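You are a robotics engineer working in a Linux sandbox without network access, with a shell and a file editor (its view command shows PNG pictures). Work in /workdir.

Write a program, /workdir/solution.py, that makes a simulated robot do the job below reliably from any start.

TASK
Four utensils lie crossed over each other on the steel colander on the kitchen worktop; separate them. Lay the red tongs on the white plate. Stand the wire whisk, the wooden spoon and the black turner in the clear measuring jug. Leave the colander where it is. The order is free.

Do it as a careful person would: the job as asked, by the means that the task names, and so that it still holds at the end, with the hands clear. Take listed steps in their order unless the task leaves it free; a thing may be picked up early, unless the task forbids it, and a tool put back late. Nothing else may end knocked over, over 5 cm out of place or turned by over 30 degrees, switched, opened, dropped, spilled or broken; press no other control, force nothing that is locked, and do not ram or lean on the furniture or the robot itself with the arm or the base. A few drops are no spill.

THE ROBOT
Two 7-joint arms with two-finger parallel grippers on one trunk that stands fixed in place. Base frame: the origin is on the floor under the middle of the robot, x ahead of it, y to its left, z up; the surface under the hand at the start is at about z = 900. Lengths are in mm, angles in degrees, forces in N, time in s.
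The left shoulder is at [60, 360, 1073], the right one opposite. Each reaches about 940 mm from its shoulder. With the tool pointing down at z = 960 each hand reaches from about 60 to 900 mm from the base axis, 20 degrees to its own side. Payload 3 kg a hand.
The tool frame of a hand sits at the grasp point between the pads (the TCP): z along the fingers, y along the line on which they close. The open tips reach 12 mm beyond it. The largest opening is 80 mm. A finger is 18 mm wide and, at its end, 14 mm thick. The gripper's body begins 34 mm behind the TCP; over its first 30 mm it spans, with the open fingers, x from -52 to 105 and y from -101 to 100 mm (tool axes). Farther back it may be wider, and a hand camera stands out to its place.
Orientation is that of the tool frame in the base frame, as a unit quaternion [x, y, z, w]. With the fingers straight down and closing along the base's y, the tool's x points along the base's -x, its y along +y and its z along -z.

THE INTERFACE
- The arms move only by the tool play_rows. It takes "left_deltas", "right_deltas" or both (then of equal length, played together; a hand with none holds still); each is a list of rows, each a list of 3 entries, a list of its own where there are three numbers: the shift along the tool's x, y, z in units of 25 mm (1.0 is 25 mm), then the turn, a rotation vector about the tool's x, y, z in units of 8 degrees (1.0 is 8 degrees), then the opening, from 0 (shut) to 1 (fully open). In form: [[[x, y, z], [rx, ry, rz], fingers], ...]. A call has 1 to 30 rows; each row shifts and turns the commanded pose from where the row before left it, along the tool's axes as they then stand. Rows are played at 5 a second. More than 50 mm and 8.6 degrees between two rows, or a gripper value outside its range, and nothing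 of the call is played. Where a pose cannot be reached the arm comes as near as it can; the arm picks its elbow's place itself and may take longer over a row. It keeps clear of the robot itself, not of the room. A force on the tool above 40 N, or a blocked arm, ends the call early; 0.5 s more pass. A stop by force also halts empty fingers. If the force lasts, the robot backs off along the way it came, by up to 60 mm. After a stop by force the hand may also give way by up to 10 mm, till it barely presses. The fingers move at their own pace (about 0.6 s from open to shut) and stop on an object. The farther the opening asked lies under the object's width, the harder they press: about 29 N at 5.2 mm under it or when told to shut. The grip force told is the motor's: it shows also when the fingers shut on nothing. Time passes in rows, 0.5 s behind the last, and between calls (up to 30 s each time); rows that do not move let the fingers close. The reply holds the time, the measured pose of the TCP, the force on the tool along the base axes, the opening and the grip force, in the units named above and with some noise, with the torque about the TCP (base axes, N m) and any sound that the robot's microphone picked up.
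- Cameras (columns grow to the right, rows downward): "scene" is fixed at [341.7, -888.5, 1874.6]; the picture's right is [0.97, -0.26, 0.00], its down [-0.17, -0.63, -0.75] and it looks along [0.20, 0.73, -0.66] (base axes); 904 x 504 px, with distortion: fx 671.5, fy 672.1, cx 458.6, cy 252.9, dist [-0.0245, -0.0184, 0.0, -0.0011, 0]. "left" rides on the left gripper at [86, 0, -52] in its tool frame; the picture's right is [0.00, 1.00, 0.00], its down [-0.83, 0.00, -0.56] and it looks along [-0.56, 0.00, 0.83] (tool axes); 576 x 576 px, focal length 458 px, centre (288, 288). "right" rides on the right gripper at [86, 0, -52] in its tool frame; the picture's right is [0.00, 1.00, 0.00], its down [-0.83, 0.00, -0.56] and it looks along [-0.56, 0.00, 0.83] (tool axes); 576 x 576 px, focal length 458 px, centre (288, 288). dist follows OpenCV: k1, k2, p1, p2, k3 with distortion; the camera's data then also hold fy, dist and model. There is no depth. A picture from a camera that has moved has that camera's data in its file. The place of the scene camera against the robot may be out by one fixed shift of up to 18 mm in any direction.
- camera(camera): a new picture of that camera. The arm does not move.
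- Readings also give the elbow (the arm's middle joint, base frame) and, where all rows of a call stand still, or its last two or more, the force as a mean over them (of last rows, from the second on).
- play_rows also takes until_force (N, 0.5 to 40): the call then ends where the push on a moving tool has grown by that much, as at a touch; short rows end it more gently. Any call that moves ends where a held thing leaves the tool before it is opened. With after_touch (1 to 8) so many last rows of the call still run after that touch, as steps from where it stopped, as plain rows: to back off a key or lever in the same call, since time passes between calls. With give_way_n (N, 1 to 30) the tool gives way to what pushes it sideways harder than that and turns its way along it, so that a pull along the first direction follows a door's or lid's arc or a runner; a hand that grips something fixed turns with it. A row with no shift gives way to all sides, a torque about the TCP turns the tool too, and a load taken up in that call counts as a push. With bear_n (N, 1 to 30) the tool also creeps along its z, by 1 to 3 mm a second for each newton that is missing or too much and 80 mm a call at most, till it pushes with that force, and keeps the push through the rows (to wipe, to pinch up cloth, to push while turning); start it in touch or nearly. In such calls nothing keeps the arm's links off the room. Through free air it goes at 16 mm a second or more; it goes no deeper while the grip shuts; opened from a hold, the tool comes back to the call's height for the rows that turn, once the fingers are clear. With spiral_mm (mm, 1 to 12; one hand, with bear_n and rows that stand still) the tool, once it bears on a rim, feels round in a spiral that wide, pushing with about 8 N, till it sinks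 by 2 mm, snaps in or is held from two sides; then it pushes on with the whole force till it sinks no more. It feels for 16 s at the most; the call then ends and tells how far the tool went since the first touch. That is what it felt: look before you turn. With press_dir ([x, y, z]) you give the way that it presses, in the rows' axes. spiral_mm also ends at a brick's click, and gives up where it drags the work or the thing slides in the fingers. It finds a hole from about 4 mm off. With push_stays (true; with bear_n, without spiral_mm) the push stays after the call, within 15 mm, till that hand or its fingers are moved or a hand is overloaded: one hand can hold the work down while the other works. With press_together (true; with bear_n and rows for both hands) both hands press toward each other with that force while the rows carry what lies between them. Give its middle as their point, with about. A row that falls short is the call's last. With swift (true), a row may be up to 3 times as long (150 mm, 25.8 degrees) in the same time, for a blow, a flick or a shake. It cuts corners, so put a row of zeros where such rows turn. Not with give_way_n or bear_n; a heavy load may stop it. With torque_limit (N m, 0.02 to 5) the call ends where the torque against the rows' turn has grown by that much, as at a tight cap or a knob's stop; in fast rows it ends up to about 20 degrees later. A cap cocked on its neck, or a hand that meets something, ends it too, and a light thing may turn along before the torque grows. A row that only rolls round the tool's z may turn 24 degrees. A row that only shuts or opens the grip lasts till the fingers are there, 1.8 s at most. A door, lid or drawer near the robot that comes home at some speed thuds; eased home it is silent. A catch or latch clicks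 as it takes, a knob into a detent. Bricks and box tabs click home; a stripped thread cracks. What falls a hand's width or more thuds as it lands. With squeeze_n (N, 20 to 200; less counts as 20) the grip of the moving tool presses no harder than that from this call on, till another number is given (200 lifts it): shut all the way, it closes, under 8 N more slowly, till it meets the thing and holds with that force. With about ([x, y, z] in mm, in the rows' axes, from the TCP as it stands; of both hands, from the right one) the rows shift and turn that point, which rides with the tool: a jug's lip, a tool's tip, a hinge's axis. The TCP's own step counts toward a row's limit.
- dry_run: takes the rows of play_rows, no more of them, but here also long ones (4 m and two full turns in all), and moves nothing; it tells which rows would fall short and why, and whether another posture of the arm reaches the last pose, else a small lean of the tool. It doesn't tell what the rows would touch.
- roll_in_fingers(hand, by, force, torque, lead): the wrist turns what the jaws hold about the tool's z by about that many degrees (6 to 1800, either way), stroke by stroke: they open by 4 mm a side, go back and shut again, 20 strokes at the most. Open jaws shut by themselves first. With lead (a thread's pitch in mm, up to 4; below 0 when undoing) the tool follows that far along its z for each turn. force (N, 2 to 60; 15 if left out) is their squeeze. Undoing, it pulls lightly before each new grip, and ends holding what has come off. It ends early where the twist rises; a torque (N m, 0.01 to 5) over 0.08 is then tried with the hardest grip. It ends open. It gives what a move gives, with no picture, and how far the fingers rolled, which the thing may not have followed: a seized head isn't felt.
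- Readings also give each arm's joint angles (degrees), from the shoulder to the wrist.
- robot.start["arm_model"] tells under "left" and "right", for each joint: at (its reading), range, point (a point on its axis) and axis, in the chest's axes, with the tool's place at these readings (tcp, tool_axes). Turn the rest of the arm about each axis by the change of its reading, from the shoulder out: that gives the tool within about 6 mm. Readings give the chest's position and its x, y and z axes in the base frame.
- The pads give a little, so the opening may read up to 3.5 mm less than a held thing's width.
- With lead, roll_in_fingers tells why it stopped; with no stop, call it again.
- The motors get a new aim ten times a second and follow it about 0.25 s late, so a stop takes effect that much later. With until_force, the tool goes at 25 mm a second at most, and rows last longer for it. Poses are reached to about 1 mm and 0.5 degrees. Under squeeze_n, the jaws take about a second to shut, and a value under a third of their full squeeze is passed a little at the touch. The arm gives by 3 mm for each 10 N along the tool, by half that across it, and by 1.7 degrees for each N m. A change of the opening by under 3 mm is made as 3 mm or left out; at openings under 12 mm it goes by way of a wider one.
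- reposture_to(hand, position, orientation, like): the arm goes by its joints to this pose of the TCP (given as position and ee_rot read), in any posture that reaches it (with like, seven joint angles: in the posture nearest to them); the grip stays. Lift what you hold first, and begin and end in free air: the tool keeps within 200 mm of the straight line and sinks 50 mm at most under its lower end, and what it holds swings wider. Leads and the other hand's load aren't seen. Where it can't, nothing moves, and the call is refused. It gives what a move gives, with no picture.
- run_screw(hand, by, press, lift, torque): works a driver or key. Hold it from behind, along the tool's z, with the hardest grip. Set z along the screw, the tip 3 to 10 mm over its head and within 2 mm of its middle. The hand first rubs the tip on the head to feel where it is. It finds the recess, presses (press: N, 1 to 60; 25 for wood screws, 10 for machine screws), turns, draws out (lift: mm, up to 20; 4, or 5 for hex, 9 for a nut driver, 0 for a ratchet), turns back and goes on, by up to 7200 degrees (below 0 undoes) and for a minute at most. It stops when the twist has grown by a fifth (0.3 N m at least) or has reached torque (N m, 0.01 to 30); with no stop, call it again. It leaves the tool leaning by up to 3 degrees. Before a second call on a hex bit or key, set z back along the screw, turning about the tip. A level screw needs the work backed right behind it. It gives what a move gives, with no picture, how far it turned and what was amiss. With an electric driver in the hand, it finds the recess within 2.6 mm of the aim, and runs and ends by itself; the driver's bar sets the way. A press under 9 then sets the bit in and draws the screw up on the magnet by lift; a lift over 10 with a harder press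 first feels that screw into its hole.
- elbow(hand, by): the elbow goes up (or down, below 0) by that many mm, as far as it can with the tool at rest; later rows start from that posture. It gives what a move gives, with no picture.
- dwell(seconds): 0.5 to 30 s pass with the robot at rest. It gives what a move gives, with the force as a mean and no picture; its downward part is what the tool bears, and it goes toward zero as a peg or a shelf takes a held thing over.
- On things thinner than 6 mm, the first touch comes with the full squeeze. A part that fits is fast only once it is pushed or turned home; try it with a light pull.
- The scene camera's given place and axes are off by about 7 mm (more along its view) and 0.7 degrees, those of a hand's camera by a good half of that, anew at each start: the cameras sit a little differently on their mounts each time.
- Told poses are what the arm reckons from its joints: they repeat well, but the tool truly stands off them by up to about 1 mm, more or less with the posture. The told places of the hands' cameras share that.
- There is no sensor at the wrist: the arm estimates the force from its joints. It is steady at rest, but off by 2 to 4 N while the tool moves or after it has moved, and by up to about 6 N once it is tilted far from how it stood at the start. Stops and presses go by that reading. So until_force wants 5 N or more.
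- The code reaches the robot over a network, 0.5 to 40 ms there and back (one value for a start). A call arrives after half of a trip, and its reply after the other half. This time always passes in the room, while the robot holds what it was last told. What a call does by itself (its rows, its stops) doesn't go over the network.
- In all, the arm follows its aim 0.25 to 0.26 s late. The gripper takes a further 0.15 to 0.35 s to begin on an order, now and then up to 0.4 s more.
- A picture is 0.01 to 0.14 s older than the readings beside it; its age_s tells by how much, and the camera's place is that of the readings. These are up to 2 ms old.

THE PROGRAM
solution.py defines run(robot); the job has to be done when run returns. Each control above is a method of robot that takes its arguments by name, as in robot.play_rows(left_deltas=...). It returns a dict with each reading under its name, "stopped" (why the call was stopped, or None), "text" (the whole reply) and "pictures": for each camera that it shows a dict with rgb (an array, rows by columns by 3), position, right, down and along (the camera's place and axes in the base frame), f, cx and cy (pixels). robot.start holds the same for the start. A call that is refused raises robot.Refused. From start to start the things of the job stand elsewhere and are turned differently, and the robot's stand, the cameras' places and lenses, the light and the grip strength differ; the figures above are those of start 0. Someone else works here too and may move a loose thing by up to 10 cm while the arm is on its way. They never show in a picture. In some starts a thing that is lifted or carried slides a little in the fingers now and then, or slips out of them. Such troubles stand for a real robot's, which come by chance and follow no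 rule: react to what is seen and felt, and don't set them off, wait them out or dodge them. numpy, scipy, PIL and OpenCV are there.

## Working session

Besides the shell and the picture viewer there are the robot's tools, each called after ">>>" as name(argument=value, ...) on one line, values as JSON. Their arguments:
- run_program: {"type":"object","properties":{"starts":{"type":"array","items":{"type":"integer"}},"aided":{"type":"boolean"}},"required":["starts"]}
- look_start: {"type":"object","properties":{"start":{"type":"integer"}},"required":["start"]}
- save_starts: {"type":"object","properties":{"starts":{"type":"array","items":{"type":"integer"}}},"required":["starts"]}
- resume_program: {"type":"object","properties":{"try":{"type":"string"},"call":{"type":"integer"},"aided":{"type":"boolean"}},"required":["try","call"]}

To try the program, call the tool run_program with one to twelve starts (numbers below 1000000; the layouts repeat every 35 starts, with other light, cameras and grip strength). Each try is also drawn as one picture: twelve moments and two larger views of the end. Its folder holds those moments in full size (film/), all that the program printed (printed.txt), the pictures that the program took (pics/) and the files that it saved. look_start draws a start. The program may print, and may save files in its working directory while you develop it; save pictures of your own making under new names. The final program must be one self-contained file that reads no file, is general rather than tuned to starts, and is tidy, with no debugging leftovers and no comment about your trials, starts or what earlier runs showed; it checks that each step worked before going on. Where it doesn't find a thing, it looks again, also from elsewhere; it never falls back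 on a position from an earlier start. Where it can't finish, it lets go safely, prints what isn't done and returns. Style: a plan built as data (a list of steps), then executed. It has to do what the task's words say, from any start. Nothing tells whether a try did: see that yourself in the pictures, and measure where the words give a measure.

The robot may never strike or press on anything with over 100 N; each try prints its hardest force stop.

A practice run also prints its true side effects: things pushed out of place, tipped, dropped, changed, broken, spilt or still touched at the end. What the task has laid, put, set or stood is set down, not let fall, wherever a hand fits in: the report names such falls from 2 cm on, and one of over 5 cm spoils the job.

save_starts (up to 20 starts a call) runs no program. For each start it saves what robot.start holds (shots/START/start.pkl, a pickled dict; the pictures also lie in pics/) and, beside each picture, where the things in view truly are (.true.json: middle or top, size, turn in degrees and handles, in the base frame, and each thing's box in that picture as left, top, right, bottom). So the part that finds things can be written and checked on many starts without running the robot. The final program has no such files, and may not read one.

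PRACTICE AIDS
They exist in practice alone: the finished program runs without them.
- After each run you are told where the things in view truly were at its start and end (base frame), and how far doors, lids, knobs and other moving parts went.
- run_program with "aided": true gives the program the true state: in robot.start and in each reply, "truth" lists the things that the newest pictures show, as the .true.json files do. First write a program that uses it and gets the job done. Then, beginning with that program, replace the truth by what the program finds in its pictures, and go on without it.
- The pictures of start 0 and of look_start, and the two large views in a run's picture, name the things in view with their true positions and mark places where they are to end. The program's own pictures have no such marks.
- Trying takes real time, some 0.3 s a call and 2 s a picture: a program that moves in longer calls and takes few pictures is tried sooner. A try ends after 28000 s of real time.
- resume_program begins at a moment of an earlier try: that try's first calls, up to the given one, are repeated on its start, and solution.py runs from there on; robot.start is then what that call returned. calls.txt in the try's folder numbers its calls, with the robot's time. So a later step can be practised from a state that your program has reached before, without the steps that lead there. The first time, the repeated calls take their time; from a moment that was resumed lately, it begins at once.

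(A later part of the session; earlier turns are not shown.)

```bash
cd /workdir && cat src/p8_job.py
```

```text
# ---------------------------------------------------------------------------------- the job

GOALS = {"tongs": "plate", "whisk": "jug", "spoon": "jug", "turner": "jug"}
TOUCH = 10.0                # force at which a move near things is given up
SLIGHT = 14.0               # a change that moves the hand up to this far is made up for without planning anew
BRUSH = 4.0                 # after each new grasp, a utensil may nudge those in the jug this much farther aside
DETOURS = 4                 # how often one utensil may be laid down for a new grasp
RINGS = {"colander": [(165, 1035)], "plate": [(145, 925)], "jug": [(55, 900), (95, 1045), (120, 1150)]}
SEARCH_SPOTS = [(-440, -450), (-440, -150), (-150, -150), (-150, -450), (-420, -800), (-170, -800)]     # kitchen frame


def slope_liking(best):
    """The cost of looking down at another slope than the best."""
    return lambda sights: ((np.degrees(np.arcsin(-sights[:, 2])) - best) / 25) ** 2


def rings(centre, sizes):
    """Points on level circles (radius, height) round a centre."""
    return centre + np.concatenate([radius * heading(np.arange(0, 360, 45.0)) + height * UP
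                                    for radius, height in sizes])


def stray(tool, planned):
    """The farthest that any part of the hand stands from where it was to be."""
    balls = hand_balls(40)[:, :3]
    return np.linalg.norm(apply(tool, balls) - apply(planned, balls), axis=1).max()


class Job:
    """The actions that a plan is made of.  Each raises Trouble if it did not work."""

    def __init__(self, robot):
        self.rig = Rig(robot)
        self.layout = Layout()
        self.eyes = Eyes(self.rig, self.layout)
        self.rng = np.random.default_rng(0)
        self.route = None           # how the present utensil is to be moved
        self.visit = None           # the part of that route which is under way
        self.held = None            # the utensil's name, while it is in a hand
        self.in_hand = None         # its pose in the tool frame, as last seen
        self.way_back = None        # a hand that is in among the things, and the pose to which it can draw back
        self.in_doubt = True        # whether everything has to be looked at before work goes on
        self.failures = Counter()
        self.detours = Counter()    # how often each utensil was laid down for a new grasp
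        self.too_far = set()        # the utensils that are hard to reach as things lie now
        self.bars = {}              # for a utensil that has to wait, those that it would bar from inside the jug
        self.slid = set()           # those that have been tried for bringing another nearer
        self.bad_grasps = defaultdict(list)         # where along each utensil a grasp has failed

    # ------------------------------------------------------------------ moving

    def holds(self, hand):
        return self.held is not None and hand == self.route.pick.hand

    def load(self, hand):
        """Balls round the hand and what it holds, in the tool frame."""
        if self.holds(hand):
            return np.concatenate([hand_balls(self.route.pick.grasp.width), held_balls(self.held, self.in_hand)])
        return hand_balls(self.rig.asked[hand])

    def swing(self):
        """How far the held utensil has turned in the fingers."""
        return angle_between(self.in_hand[:3, 0], self.route.pick.grasp.in_hand[:3, 0])

    def body(self, hand):
        return np.concatenate([self.rig.body(hand), placed(self.load(hand), self.rig.tool(hand)) + [0, 0, 0, 10]])

    def path(self, hand, goal, others=()):
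        obstacles = surroundings(self.layout, extra=others)
        held = (self.held, self.in_hand, self.swing() > 10) if self.holds(hand) else None
        return safe_path(self.rig.arms[hand], self.rig.joints(hand), goal, obstacles, self.load(hand), self.rng, held)

    def travel(self, hand, goals):
        """Go to the first of these postures to which there is a way; gives whether there was one."""
        for berth in (0, 30, 60):
            others = [self.body(OTHER[hand]) + [0, 0, 0, berth]]
            path = next(filter(None, (self.path(hand, goal, others) for goal in goals[:4])), None)
            if path is None:
                break
            try:
                self.check_move(hand, self.rig.swing(hand, path, 35 - berth / 3))
                return True
            except (Astray, self.rig.robot.Refused):
                continue
        return False

    def enter(self, name, visit):
        """Post the idle hand and go to where the visit begins.  If that hand bars the way, it stands aside first."""
        hand, self.visit = visit.hand, visit
        self.post_observer(name)
        if not self.travel(hand, [visit.entry]):
            path = self.path(hand, visit.entry)
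            if path is None:
                raise Trouble(f"no way for the {hand} arm")
            self.post_observer(name, np.concatenate([joint_line(a, b)[::15] for a, b in zip(path, path[1:])]))
            self.check_move(hand, self.rig.swing(hand, path, 25))
            self.post_observer(name)
        self.way_back = hand, self.rig.tool(hand)

    def glide(self, hand, target, **options):
        self.check_move(hand, self.rig.glide(hand, target, **options))

    def check_move(self, hand, stopped):
        if self.holds(hand) and self.rig.width(hand) < 3:
            name, self.held = self.held, None
            self.way_back = self.way_back and (hand, backed(self.rig.tool(hand), APPROACH))
            raise Trouble(f"the {name} slipped out of the fingers")
        if stopped:
            raise Trouble(f"the {hand} arm was stopped: {stopped}")

    def release(self, at):
        """Open as wide as there is room for and draw back, leaving the utensil to come to rest at this pose."""
        hand, opening = self.route.pick.hand, self.route.pick.grasp.opening
        way_out, obstacles = backed(self.rig.tool(hand), np.linspace([0], [APPROACH], 4)), surroundings(self.layout)
        while opening < 80 and obstacles.gap_at(way_out, finger_balls(opening + 4)).min() > 5:
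            opening += 4
        self.eyes.set_down.add(self.held)
        self.layout.things[self.held], self.held, self.way_back = at, None, None
        self.rig.fingers(hand, opening)
        self.glide(hand, way_out[-1], speed=40)

    # ------------------------------------------------------------------ looking

    def place_of(self, name):
        if name not in self.layout.things:
            raise Trouble(f"the {name} is not in sight")
        return self.layout.things[name]

    def look(self, *needed):
        """Follow all things in new pictures.  Those needed must not have gone from where they were."""
        done = [name for name in GOALS if self.is_done(name)]
        self.eyes.renew_views()
        if self.held:
            self.see_in_hand()
        self.eyes.follow_all()
        self.in_doubt |= not all(map(self.is_done, done))
        for name in self.eyes.missed.intersection(needed):
            raise Trouble(f"the {name} is no longer where it was")

    def see_in_hand(self):
        """Find how the held utensil lies in the fingers, from two sides if one leaves a doubt or it has swung far."""
        hand, old = self.route.pick.hand, self.in_hand
        self.in_hand, sure = self.eyes.find_in_hand(hand, self.held, old)
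        if not sure or self.swing() > 30:
            self.post_observer(self.held, [self.rig.joints(hand)], elsewhere=True)
            self.eyes.add_views([OTHER[hand]])
            self.in_hand, _ = self.eyes.find_in_hand(hand, self.held, old)

    def outline(self, vessel):
        """Points that span a vessel and what lies on it or stands in it."""
        return rings(self.place_of(vessel)[:3, 3], RINGS[vessel])

    def nearer_hand(self, points):
        free = [hand for hand in HANDS if not self.holds(hand)]
        return min(free, key=lambda hand: np.linalg.norm(self.rig.arms[hand].shoulder - points.mean(0)))

    def watch(self, hand, points, liking, keep_out=()):
        """Bring the hand's camera to where it shows the points, clear of keep_out; gives whether it got there."""
        if self.rig.asked[hand] < 80 and surroundings(self.layout).gap_at(self.rig.tool(hand), finger_balls(80)) > 8:
            self.rig.fingers(hand, 80)
        others = [self.body(OTHER[hand]), *keep_out]
        blockers = np.concatenate(keep_out or others) - [0, 0, 0, 25]
        if "colander" in self.layout.things:
            blockers = np.concatenate([blockers, placed(COLANDER_BULK, self.layout.things["colander"])])
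        obstacles = surroundings(self.layout, extra=[balls + [0, 0, 0, 25] for balls in others])
        return self.travel(hand, look_postures(self.rig.arms[hand], self.rig.mounts[hand], points, blockers, liking,
                                               obstacles, self.rig.joints(hand)))

    def second_opinion(self, hand, points):
        """Look at the points from another side than the other hand does."""
        other = unit(points.mean(0) - self.rig.camera(OTHER[hand])[:3, 3])
        from_above = slope_liking(55)
        self.watch(hand, points, lambda sights: from_above(sights) + 4 * shortfall(angle_between(sights, other), 70))

    def post_observer(self, name, way=(), elsewhere=False):
        """Let the idle hand watch the present visit from the side, clear of it and of the other arm's postures way."""
        visit, idle, length = self.visit, OTHER[self.visit.hand], UTENSILS[name].length
        raised = self.rig.tool(visit.hand) @ self.in_hand if elsewhere else shifted(visit.at, visit.rise)
        points = np.concatenate([on_axis(visit.at, 0, 70, 140), on_axis(raised, 0, 40, 80, 140, length)])
        keep_out = [self.rig.body(visit.hand, joints) for joints in (visit.entry, visit.exit, *way)]
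        keep_out.append(placed(UTENSILS[name].balls, raised) * [1, 1, 1, 0] + [0, 0, 0, 25])
        present = unit(points.mean(0) - self.rig.camera(idle)[:3, 3])

        def liking(sights):
            return (slope_liking(48)(sights) + 3 * shortfall(np.abs(sights @ visit.tool[:3, 1]), 0.7)
                    + 12 * elsewhere * shortfall(angle_between(sights, present), 55))

        self.watch(idle, points, liking, keep_out)
        body = self.rig.body(idle, spare=0)
        if (ball_gap(body[:, :3], np.concatenate(keep_out)) < body[:, 3]).any():
            raise Trouble(f"the {idle} arm cannot make way")

    def look_around(self, names):
        """Look from elsewhere for as long as any of these things is missing."""
        for spot in apply(self.layout.kitchen, np.column_stack([SEARCH_SPOTS, np.zeros(len(SEARCH_SPOTS))])):
            missing = [name for name in names if name not in self.layout.things]
            if not missing:
                return
            points = rings(spot, [(170, TOP)])
            hand = self.nearer_hand(points)
            self.watch(hand, points, slope_liking(65))
            self.eyes.add_views([hand, "scene"])
            self.eyes.update(missing)

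    def find_kitchen(self):
        """Find the worktop; if need be, the hands turn where they are to show more."""
        starts = {hand: self.rig.tool(hand) for hand in HANDS}
        for twist in (0, 30, -30):
            if twist:
                for hand in HANDS:
                    self.glide(hand, starts[hand] @ pose(rotation=turn("z", twist)), until_force=TOUCH)
                self.eyes.add_views()
            if self.eyes.find_kitchen():
                return
        raise Trouble("the worktop is not in sight")

    # ------------------------------------------------------------------ actions

    def back_off(self):
        """Draw a hand that is in among the things back the way it came."""
        if self.way_back:
            (hand, tool), self.way_back = self.way_back, None
            if not self.held:
                self.rig.fingers(hand, self.route.pick.grasp.opening)
            self.glide(hand, tool, until_force=2 * TOUCH)

    def find_vessels(self):
        self.eyes.renew_views()
        if self.layout.kitchen is None:
            self.find_kitchen()
        self.eyes.update(VESSELS)
        self.look_around(VESSELS)

    def survey(self):
        """Find everything from close by."""
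        jug, colander = self.outline("jug"), self.outline("colander")
        hand = self.nearer_hand(jug)
        if any(goal == "jug" and self.is_done(name) for name, goal in GOALS.items()):
            self.watch(hand, jug, slope_liking(55))
            self.second_opinion(OTHER[hand], jug)
            self.eyes.add_views([OTHER[hand]])
        else:
            self.watch(hand, jug[:16], slope_liking(70))
        self.watch(OTHER[hand], colander, slope_liking(55))
        self.eyes.add_views(HANDS)
        self.second_opinion(hand, colander)
        self.eyes.add_views([hand])
        self.eyes.update()
        self.eyes.adjust()
        self.look_around([name for name in LOOKING_ORDER if not self.failures[name] > 2])
        self.in_doubt = False

    def goal_places(self, name):
        for vessel in VESSELS:
            self.place_of(vessel)
        later = [other for other in self.left_to_do() if other != name and other in self.layout.things]
        return goal_places(name, self.layout, self.rig.arms, later, BRUSH * min(self.detours[name], 2))

    def detour_cost(self, name, goal):
        """The extra cost of laying the utensil on a spare spot; below nothing if it has to wait, or would not go in."""
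        detours = self.detours[name]
        if (self.must_wait(name) and not detours) or (self.held and self.failures[name] > 1 + 2 * detours):
            return -FAR
        return goal.cost.min(initial=FAR) + REGRASP_COST * ((1.5 if self.held else 1) + 2 * detours)

    def choose_route(self, name):
        """Choose a grasp, from the side only as the last resort, and a place: at the goal, else on a spare spot."""
        self.place_of(name)
        goal = self.goal_places(name)
        if goal.bars and name not in self.bars:
            self.bars[name] = goal.bars
            raise Change(f"in the jug, the {name} would bar the way to the {goal.bars[0]}")
        routes = transfers(self.rig.arms, name, self.layout, goal, self.detour_cost(name, goal), self.bad_grasps[name])
        if (not routes or is_sideways(routes[0].pick.tool)) and name not in self.too_far:
            self.too_far.add(name)
            raise Change(f"it is hard to reach the {name}")
        if not routes or (routes[0].places.where not in VESSELS and self.detours[name] >= DETOURS):
            raise Trouble(f"no hand can take the {name} to the {GOALS[name]} now")
        self.route = routes[0]

    def choose_slide(self, name):
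        """Choose a grasp and a shift by which this utensil brings what lies on it nearer."""
        self.too_far.clear()
        self.slid.add(name)
        routes = slides(self.rig.arms, name, self.lying_on(name)[0], self.layout)
        if not routes:
            raise Change(f"the {name} cannot bring anything nearer")
        self.route = routes[0]

    def grasp_for(self, places):
        """The grasp to reckon with.  A utensil that hangs down in the fingers swings back as it is laid flat."""
        grasp, along = self.route.pick.grasp, inverse(self.in_hand)[0, 3]
        slide = on_axis(self.in_hand, along)[0] - on_axis(grasp.in_hand, along)[0]
        return replace(grasp, in_hand=self.in_hand if places.where == "jug" else shifted(grasp.in_hand, slide))

    def choose_place(self, name):
        """Choose anew where to set the held utensil down: at its goal if the grasp allows, else on a spare spot."""
        hand, goal, routes = self.route.pick.hand, self.goal_places(name), []
        spots = spare_places(name, self.layout, self.rig.arms.values())
        for places, extra in ((goal, 0), (spots, self.detour_cost(name, goal))):
            grasp = self.grasp_for(places)
            places.rises += apart(name, grasp.in_hand, self.in_hand) * UP
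            routes += [Route(self.route.pick, visit, places, visit.cost + extra) for visit in place_options(
                self.rig.arms[hand], name, grasp, places, surroundings(self.layout), self.rig.joints(hand))]
        if not routes:
            raise Trouble(f"no place for the {name} as it is held")
        self.route = min(routes, key=lambda route: route.cost)

    def approach(self, name):
        """Bring the open hand before the utensil, and correct the grasp by what is seen from there."""
        pick = self.route.pick
        self.rig.fingers(pick.hand, pick.grasp.opening)
        self.enter(name, pick)
        self.look(name, *VESSELS)
        at = realigned(pick.at, self.place_of(name))
        tool = at @ inverse(pick.grasp.met)
        room = grasping_gap(tool[None], [pick.grasp], name == "tongs", surroundings(self.layout, (name,)))[0]
        if stray(tool, pick.tool) > SLIGHT or room < -1:
            self.way_back = None
            raise Change(f"the {name} does not lie as it seemed to")
        self.route.pick = replace(pick, at=at, tool=tool, leave=shifted(tool, (pick.leave - pick.tool)[:3, 3]))

    def grip(self, name):
        pick, hand = self.route.pick, self.route.pick.hand
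        self.bad_grasps[name].append(pick.grasp.along)
        self.glide(hand, backed(pick.tool, APPROACH - 12))
        self.glide(hand, pick.tool, until_force=TOUCH)
        self.rig.fingers(hand, 0)
        if self.rig.width(hand) < 3:
            raise Trouble(f"the fingers shut on nothing at the {name}")
        self.held, self.in_hand = name, pick.grasp.in_hand
        del self.layout.things[name]
        self.too_far.clear()

    def slide(self, name):
        """Slide the gripped utensil over the rim, raised just enough to bear what lies on it, and let go."""
        pick, shift = self.route.pick, -self.route.place.rise
        for offset in (BEARING * UP, shift + BEARING * UP):
            if self.rig.glide(pick.hand, shifted(pick.tool, offset), speed=20, until_force=TOUCH):
                break
        moved = (self.rig.tool(pick.hand) - pick.tool)[:3, 3] * [1, 1, 0]
        self.rig.glide(pick.hand, shifted(pick.tool, moved), speed=20, until_force=TOUCH)
        self.release(shifted(pick.at, moved))
        self.bad_grasps[name].pop()
        self.look()

    def lift(self, name):
        """Lift the gripped utensil, the higher for as long as it sinks in the fingers."""
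        hand = self.route.pick.hand
        self.glide(hand, self.route.pick.leave, speed=40)
        self.way_back = None
        for _ in range(3):
            obstacles, before = surroundings(self.layout, extra=[self.body(OTHER[hand])]), self.in_hand
            rise = headroom(self.rig.arms[hand], self.rig.joints(hand)[None], obstacles, self.load(hand), 80)[0]
            self.glide(hand, shifted(self.rig.tool(hand), rise))
            self.look()
            if angle_between(self.in_hand[:3, 0], before[:3, 0]) < 6:
                break
        self.bad_grasps[name].pop()

    def drift(self):
        """How far the vessel for which the route is bound has moved since the route was chosen."""
        places = self.route.places
        return self.place_of(places.where)[:3, 3] - places.centre if places.where in VESSELS else np.zeros(3)

    def aim(self, name):
        """The tool pose at which to let go, or None if the utensil or its goal is too far from what was planned."""
        place, places = self.route.place, self.route.places
        at, in_hand = shifted(place.at, self.drift()), self.grasp_for(places).in_hand
        way_down = shifted(at, np.outer(np.linspace(0.2, 1, 5), place.rise))
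        room = surroundings(self.layout, (places.where,)).gap_at(way_down, UTENSILS[name].balls).min()
        tool, sag = at @ inverse(in_hand), apart(name, in_hand, self.in_hand)
        fits = stray(tool, place.tool) <= SLIGHT and room > -3 - places.brush and sag < place.rise[2] - 45
        return tool if fits else None

    def line_up(self, name):
        """Bring the held utensil part of the way down onto its place; gives the tool pose at which to let go."""
        hand = self.route.pick.hand
        for _ in range(6):
            if self.aim(name) is None:
                self.back_off()
                self.choose_place(name)
            self.enter(name, self.route.place)
            where, rise = self.route.places.where, self.route.place.rise
            self.look(where)
            if (tool := self.aim(name)) is None:
                continue
            self.way_back = hand, shifted(tool, rise)
            self.glide(hand, shifted(tool, rise))
            self.glide(hand, shifted(tool, 0.6 * rise), until_force=TOUCH)
            self.look(where)
            if (tool := self.aim(name)) is not None:
                return tool
        raise Trouble(f"the {name} could not be lined up")

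    def put(self, name):
        """Set the held utensil down; in the jug it is let go only once it is seen to reach down into it."""
        tool = self.line_up(name)
        hand, places = self.route.pick.hand, self.route.places
        self.glide(hand, shifted(tool, 0.5 * self.route.place.rise), until_force=TOUCH)
        stopped = self.rig.glide(hand, tool, until_force=TOUCH)
        self.check_move(hand, stopped if stray(self.rig.tool(hand), tool) > SLIGHT else None)
        at = shifted(self.route.place.at, self.drift())
        if places.where == "jug":
            self.look()
            at = self.rig.tool(hand) @ self.in_hand
            if not self.is_at_goal(name, at):
                raise Trouble(f"the {name} did not go down into the jug")
            at = settled(name, self.place_of("jug"), lean_way(self.place_of("jug"), at))
        self.release(at)
        self.detours[name] += places.where not in VESSELS
        self.look()

    def inspect(self, name):
        """Look from close by at the utensil that was set down, and see whether it is at its goal."""
        place, where = self.route.place, self.route.places.where
        points = self.outline(where) if where in VESSELS else on_axis(place.at, -40, UTENSILS[name].length + 40)
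        self.second_opinion(place.hand, points)
        self.look(*GOALS)
        if name not in self.eyes.seen or (where in VESSELS and not self.is_done(name)):
            raise Trouble(f"the {name} is not seen at the {where}")
        if where not in VESSELS:
            raise Change(f"the {name} was laid down for a new grasp")

    def let_go(self):
        """If nothing better can be done with a held utensil: lower it till it touches something, and open."""
        if self.held:
            hand = self.route.pick.hand
            tool = self.rig.tool(hand)
            self.rig.glide(hand, shifted(tool, (TOP - tool[2, 3]) * UP), until_force=TOUCH)
            self.release(self.rig.tool(hand) @ self.in_hand)

    def withdraw(self):
        """Take any hand that is still close to something away from it."""
        for hand in HANDS if "colander" in self.layout.things else ():
            if full_gap(self.rig.arms[hand], self.rig.joints(hand), surroundings(self.layout), self.load(hand)) < 20:
                self.watch(hand, self.outline("colander"), slope_liking(60))

    # ------------------------------------------------------------------ the state of the job

    def is_at_goal(self, name, at):
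        end, middle = on_axis(at, 0, UTENSILS[name].length / 2) - self.place_of(GOALS[name])[:3, 3]
        if GOALS[name] == "plate":
            return np.hypot(*middle[:2]) < 0.55 * PLATE_RADIUS and middle[2] < PLATE_RIM + 35
        return np.hypot(*end[:2]) < JUG_MOUTH and end[2] < JUG_FLOOR + 45 and angle_between(at[:3, 0], UP) < 45

    def is_done(self, name):
        things = self.layout.things
        return name in things and GOALS[name] in things and self.is_at_goal(name, things[name])

    def left_to_do(self):
        return [name for name in GOALS if not self.is_done(name)]

    def must_wait(self, name):
        return not all(map(self.is_done, self.bars.get(name, ())))

    def is_parked(self, name):
        return self.must_wait(name) and self.detours[name] > 0

    def lies_under(self, name, other):
        """Whether lifting the one utensil would lift the other."""
        things = self.layout.things
        if name == other or name not in things or other not in things:
            return False
        own, others = (placed(UTENSILS[n].balls, things[n]) for n in (name, other))
        above, below = ((ball_gap(own[:, :3] + height * UP, others) - own[:, 3]).min() for height in (18, -18))
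        return above < min(0, below)

    def lying_on(self, name):
        return [other for other in self.left_to_do() if self.lies_under(name, other)]

    def bearer_of(self, name):
        """The utensil under this one that is best slid to bring it nearer, if there is any.  It must bear no other."""
        under = [other for other in self.left_to_do() if other not in self.slid and self.lying_on(other) == [name]]
        return min(under, default=None, key=lambda other: remoteness(crossing(other, name, self.layout), self.rig.arms))


# ---------------------------------------------------------------------------------- the plan

ROUNDS = 40                 # how often a plan may be made
PATIENCE = 6                # how often one utensil, or the survey, may fail


@dataclass
class Step:
    action: str             # a method of Job
    name: str = None        # the utensil that it deals with


FRESH_START = [Step("back_off"), Step("find_vessels")]
ENDING = [Step("back_off"), Step("let_go"), Step("withdraw")]


def build_plan(job):
    """The steps still to do.  Utensils on top come first; those that gave trouble or would be in the way wait.

    If only one that is hard to reach is free, it is first brought nearer on the utensil under it.
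    """
    if job.held:
        steps = FRESH_START + [Step(action, job.held) for action in ("choose_place", "put", "inspect")]
        return steps if job.failures[job.held] + job.failures[None] <= PATIENCE else ENDING
    if job.in_doubt:
        return FRESH_START + [Step("survey")] if job.failures[None] < PATIENCE else []
    given_up = [name for name in job.left_to_do() if job.failures[name] >= PATIENCE]
    waiting = [name for name in job.left_to_do()
               if not any(name == other or job.lies_under(name, other) for other in given_up)]
    plan = []
    while waiting:
        covered = [name for name in waiting if any(job.lies_under(name, other) for other in waiting)]
        name = min(waiting, key=lambda n: (n in covered, job.is_parked(n), n in job.too_far, job.must_wait(n),
                                           job.failures[n]))
        waiting.remove(name)
        if not plan and name in job.too_far and (bearer := job.bearer_of(name)):
            plan += [Step(action, bearer) for action in ("choose_slide", "approach", "grip", "slide")]
            plan += FRESH_START + [Step("survey")]
        plan += [Step(action, name) for action in ("choose_route", "approach", "grip", "lift", "put", "inspect")]
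    return plan


def execute(job, plan):
    """Do the steps in order, till one does not work."""
    for step in plan:
        try:
            getattr(job, step.action)(*filter(None, [step.name]))
        except Change as change:
            print(f"Planning anew: {change}.")
            return
        except (Trouble, job.rig.robot.Refused) as trouble:
            print(f"Trouble in {step.action}: {trouble}.")
            job.failures[step.name] += 1
            job.in_doubt = True
            return


def run(robot):
    job = Job(robot)
    for _ in range(ROUNDS):
        plan = build_plan(job)
        if not plan:
            break
        execute(job, plan)
    for step in ENDING:
        execute(job, [step])
    left = [f"{name} to the {GOALS[name]}" for name in job.left_to_do()]
    print("Not done: " + ", ".join(left) if left else "All four utensils are in place.")
```

View /workdir/runs/036_start2132/film.png

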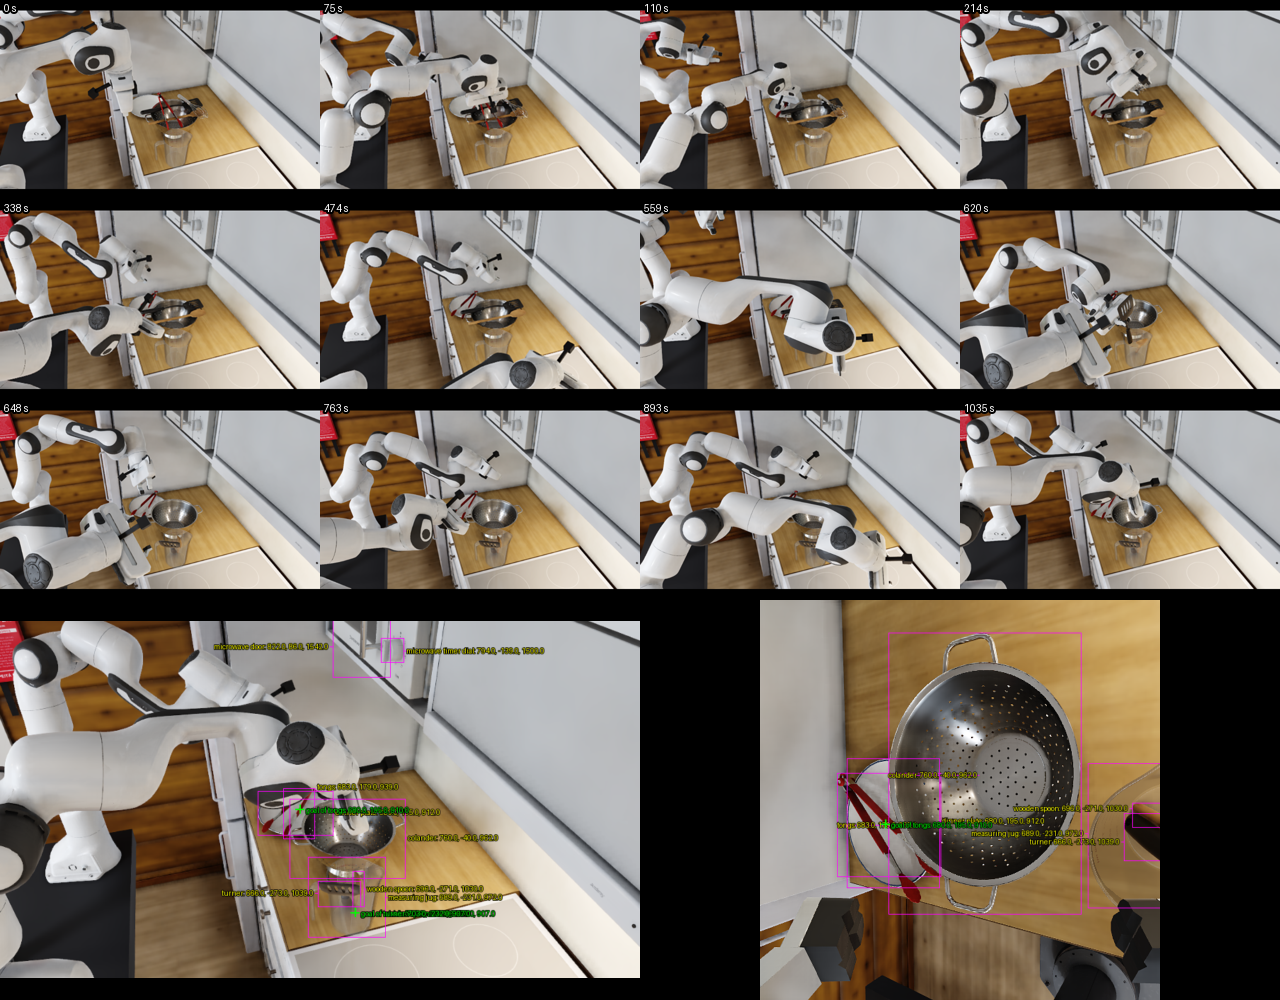

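View /workdir/runs/036_start2122/film.png

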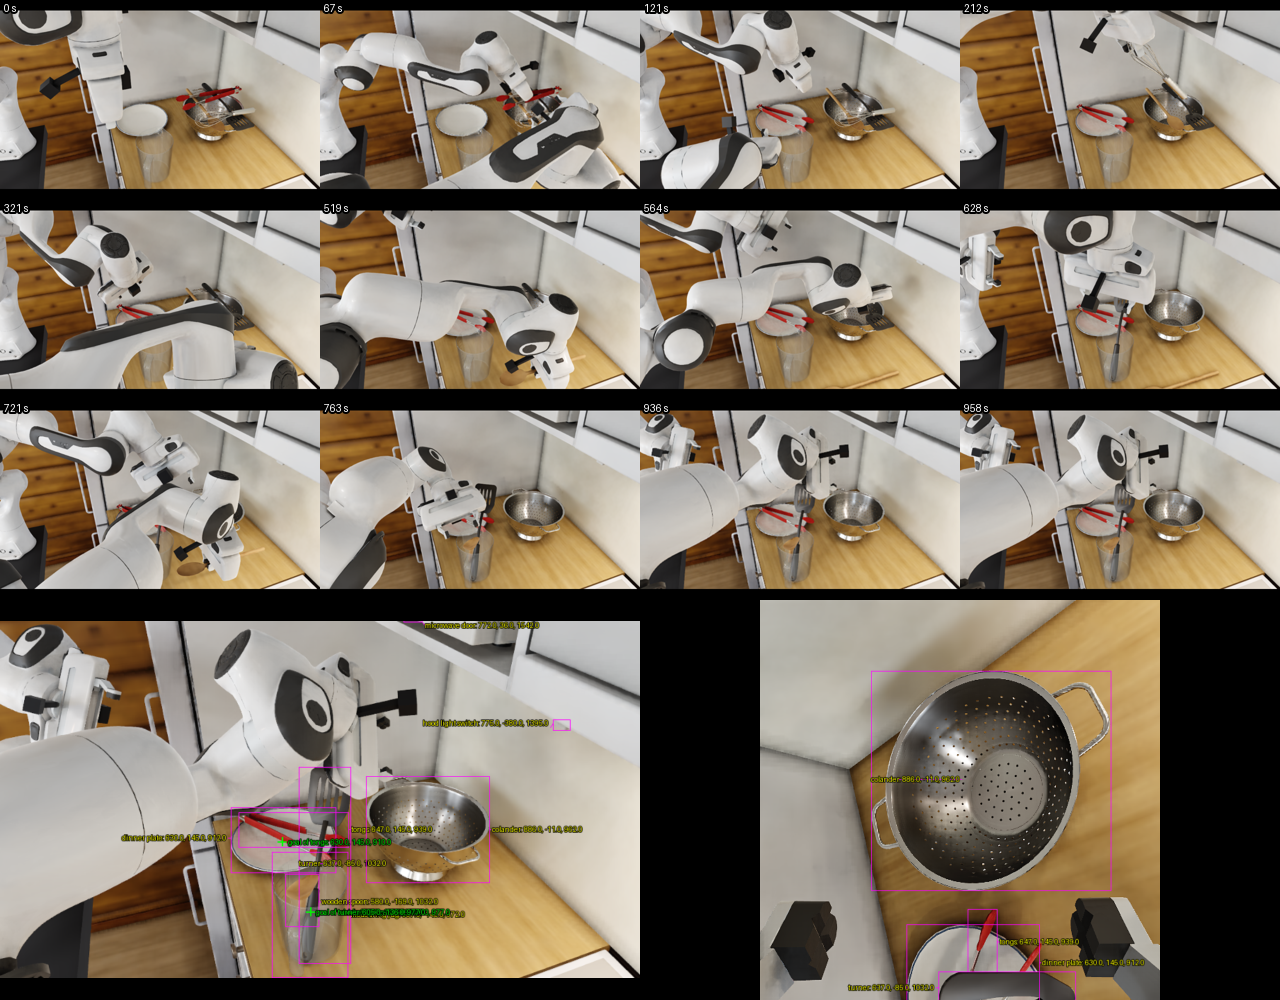

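```bash
cd /workdir && ls runs/036_start2132 runs/036_start2132/pics | head -30; head -c 600 runs/036_start2132/calls.txt; echo; awk 'NR>=70 && NR<=135' runs/036_start2132/calls.txt | cut -c1-170; cat dev/m.py
```

```text
runs/036_start2132:
calls.txt
film
film.png
pics
printed.txt
solution.py

runs/036_start2132/pics:
000_left.json
000_left.png
000_right.json
000_right.png
000_scene.json
000_scene.png
001_left.json
001_left.png
002_right.json
002_right.png
003_scene.json
003_scene.png
013_left.json
013_left.png
014_right.json
014_right.png
016_right.json
016_right.png
029_left.json
029_left.png
030_right.json
1 1.1 s camera
2 1.1 s camera
3 1.2 s camera
4 11.2 s reposture_to
5 12.3 s reposture_to
6 13.8 s reposture_to
7 14.7 s reposture_to
8 15.5 s reposture_to
9 17.9 s reposture_to
10 20.3 s reposture_to
11 20.3 s camera
12 20.4 s camera
13 22.4 s reposture_to
14 22.4 s camera
15 53.6 s play_rows
16 56.0 s reposture_to
17 57.6 s reposture_to
18 59.2 s reposture_to
19 60.8 s reposture_to
20 63.4 s reposture_to
21 65.2 s reposture_to
22 66.9 s reposture_to
23 68.5 s reposture_to
24 68.5 s camera
25 68.5 s camera
26 68.6 s camera
27 74.9 s play_rows
28 77.0 s play_rows
29 79.3 s play_rows
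30 81.0 s p
70 162.7 s play_rows
71 164.7 s play_rows
72 166.4 s play_rows
73 168.3 s play_rows
74 168.3 s camera
75 168.4 s camera
76 168.5 s camera
77 171.8 s reposture_to
78 173.6 s reposture_to
79 175.3 s reposture_to
80 176.8 s reposture_to
81 178.2 s reposture_to
82 178.2 s camera
83 185.9 s play_rows
84 185.9 s camera
85 186.0 s camera
86 186.1 s camera
87 189.1 s reposture_to
88 191.1 s reposture_to
89 191.1 s camera
90 213.8 s reposture_to
91 215.6 s reposture_to
92 217.3 s reposture_to
93 225.1 s reposture_to
94 227.3 s reposture_to
95 227.3 s camera
96 227.4 s camera
97 227.5 s camera
98 233.4 s play_rows
99 235.8 s reposture_to
100 237.3 s reposture_to
101 238.7 s reposture_to
102 238.7 s camera
103 238.8 s camera
104 240.5 s reposture_to
105 242.0 s reposture_to
106 242.0 s camera
107 273.4 s reposture_to
108 274.9 s reposture_to
109 275.0 s camera
110 275.0 s camera
111 306.9 s reposture_to
112 306.9 s camera
113 307.0 s camera
114 338.2 s reposture_to
115 339.4 s reposture_to
116 340.6 s reposture_to
117 340.6 s camera
118 340.7 s camera
119 372.1 s reposture_to
120 374.2 s reposture_to
121 375.6 s reposture_to
122 375.6 s camera
123 375.7 s camera
124 407.9 s reposture_to
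125 409.5 s reposture_to
126 409.5 s camera
127 409.6 s camera
128 440.8 s reposture_to
129 442.0 s reposture_to
130 442.0 s camera
131 442.1 s camera
132 474.2 s play_rows
133 475.9 s reposture_to
134 477.1 s reposture_to
135 480.3 s reposture_to
import sys,glob,os
from PIL import Image,ImageDraw
# m.py RUNDIR from to [size] [cams]
run,a,b=sys.argv[1],int(sys.argv[2]),int(sys.argv[3]); S=int(sys.argv[4]) if len(sys.argv)>4 else 300
cams=sys.argv[5] if len(sys.argv)>5 else 'lrs'
fs=[f for f in sorted(glob.glob(f'runs/{run}/pics/*.png'),key=lambda f:int(os.path.basename(f).split('_')[0])) if a<=int(os.path.basename(f).split('_')[0])<=b and os.path.basename(f).split('_')[1][0] in cams]
n=min(len(fs),1800//S); im=Image.new('RGB',(n*S,-(-len(fs)//n)*S))
for i,f in enumerate(fs):
    p=Image.open(f).convert('RGB')
    if p.width>600: p=p.crop((260,20,740,500))
    p=p.resize((S,S),Image.LANCZOS); ImageDraw.Draw(p).text((3,3),os.path.basename(f),fill=(255,0,255)); im.paste(p,(i%n*S,i//n*S))
im.save('v/m.png'); print(len(fs))
```

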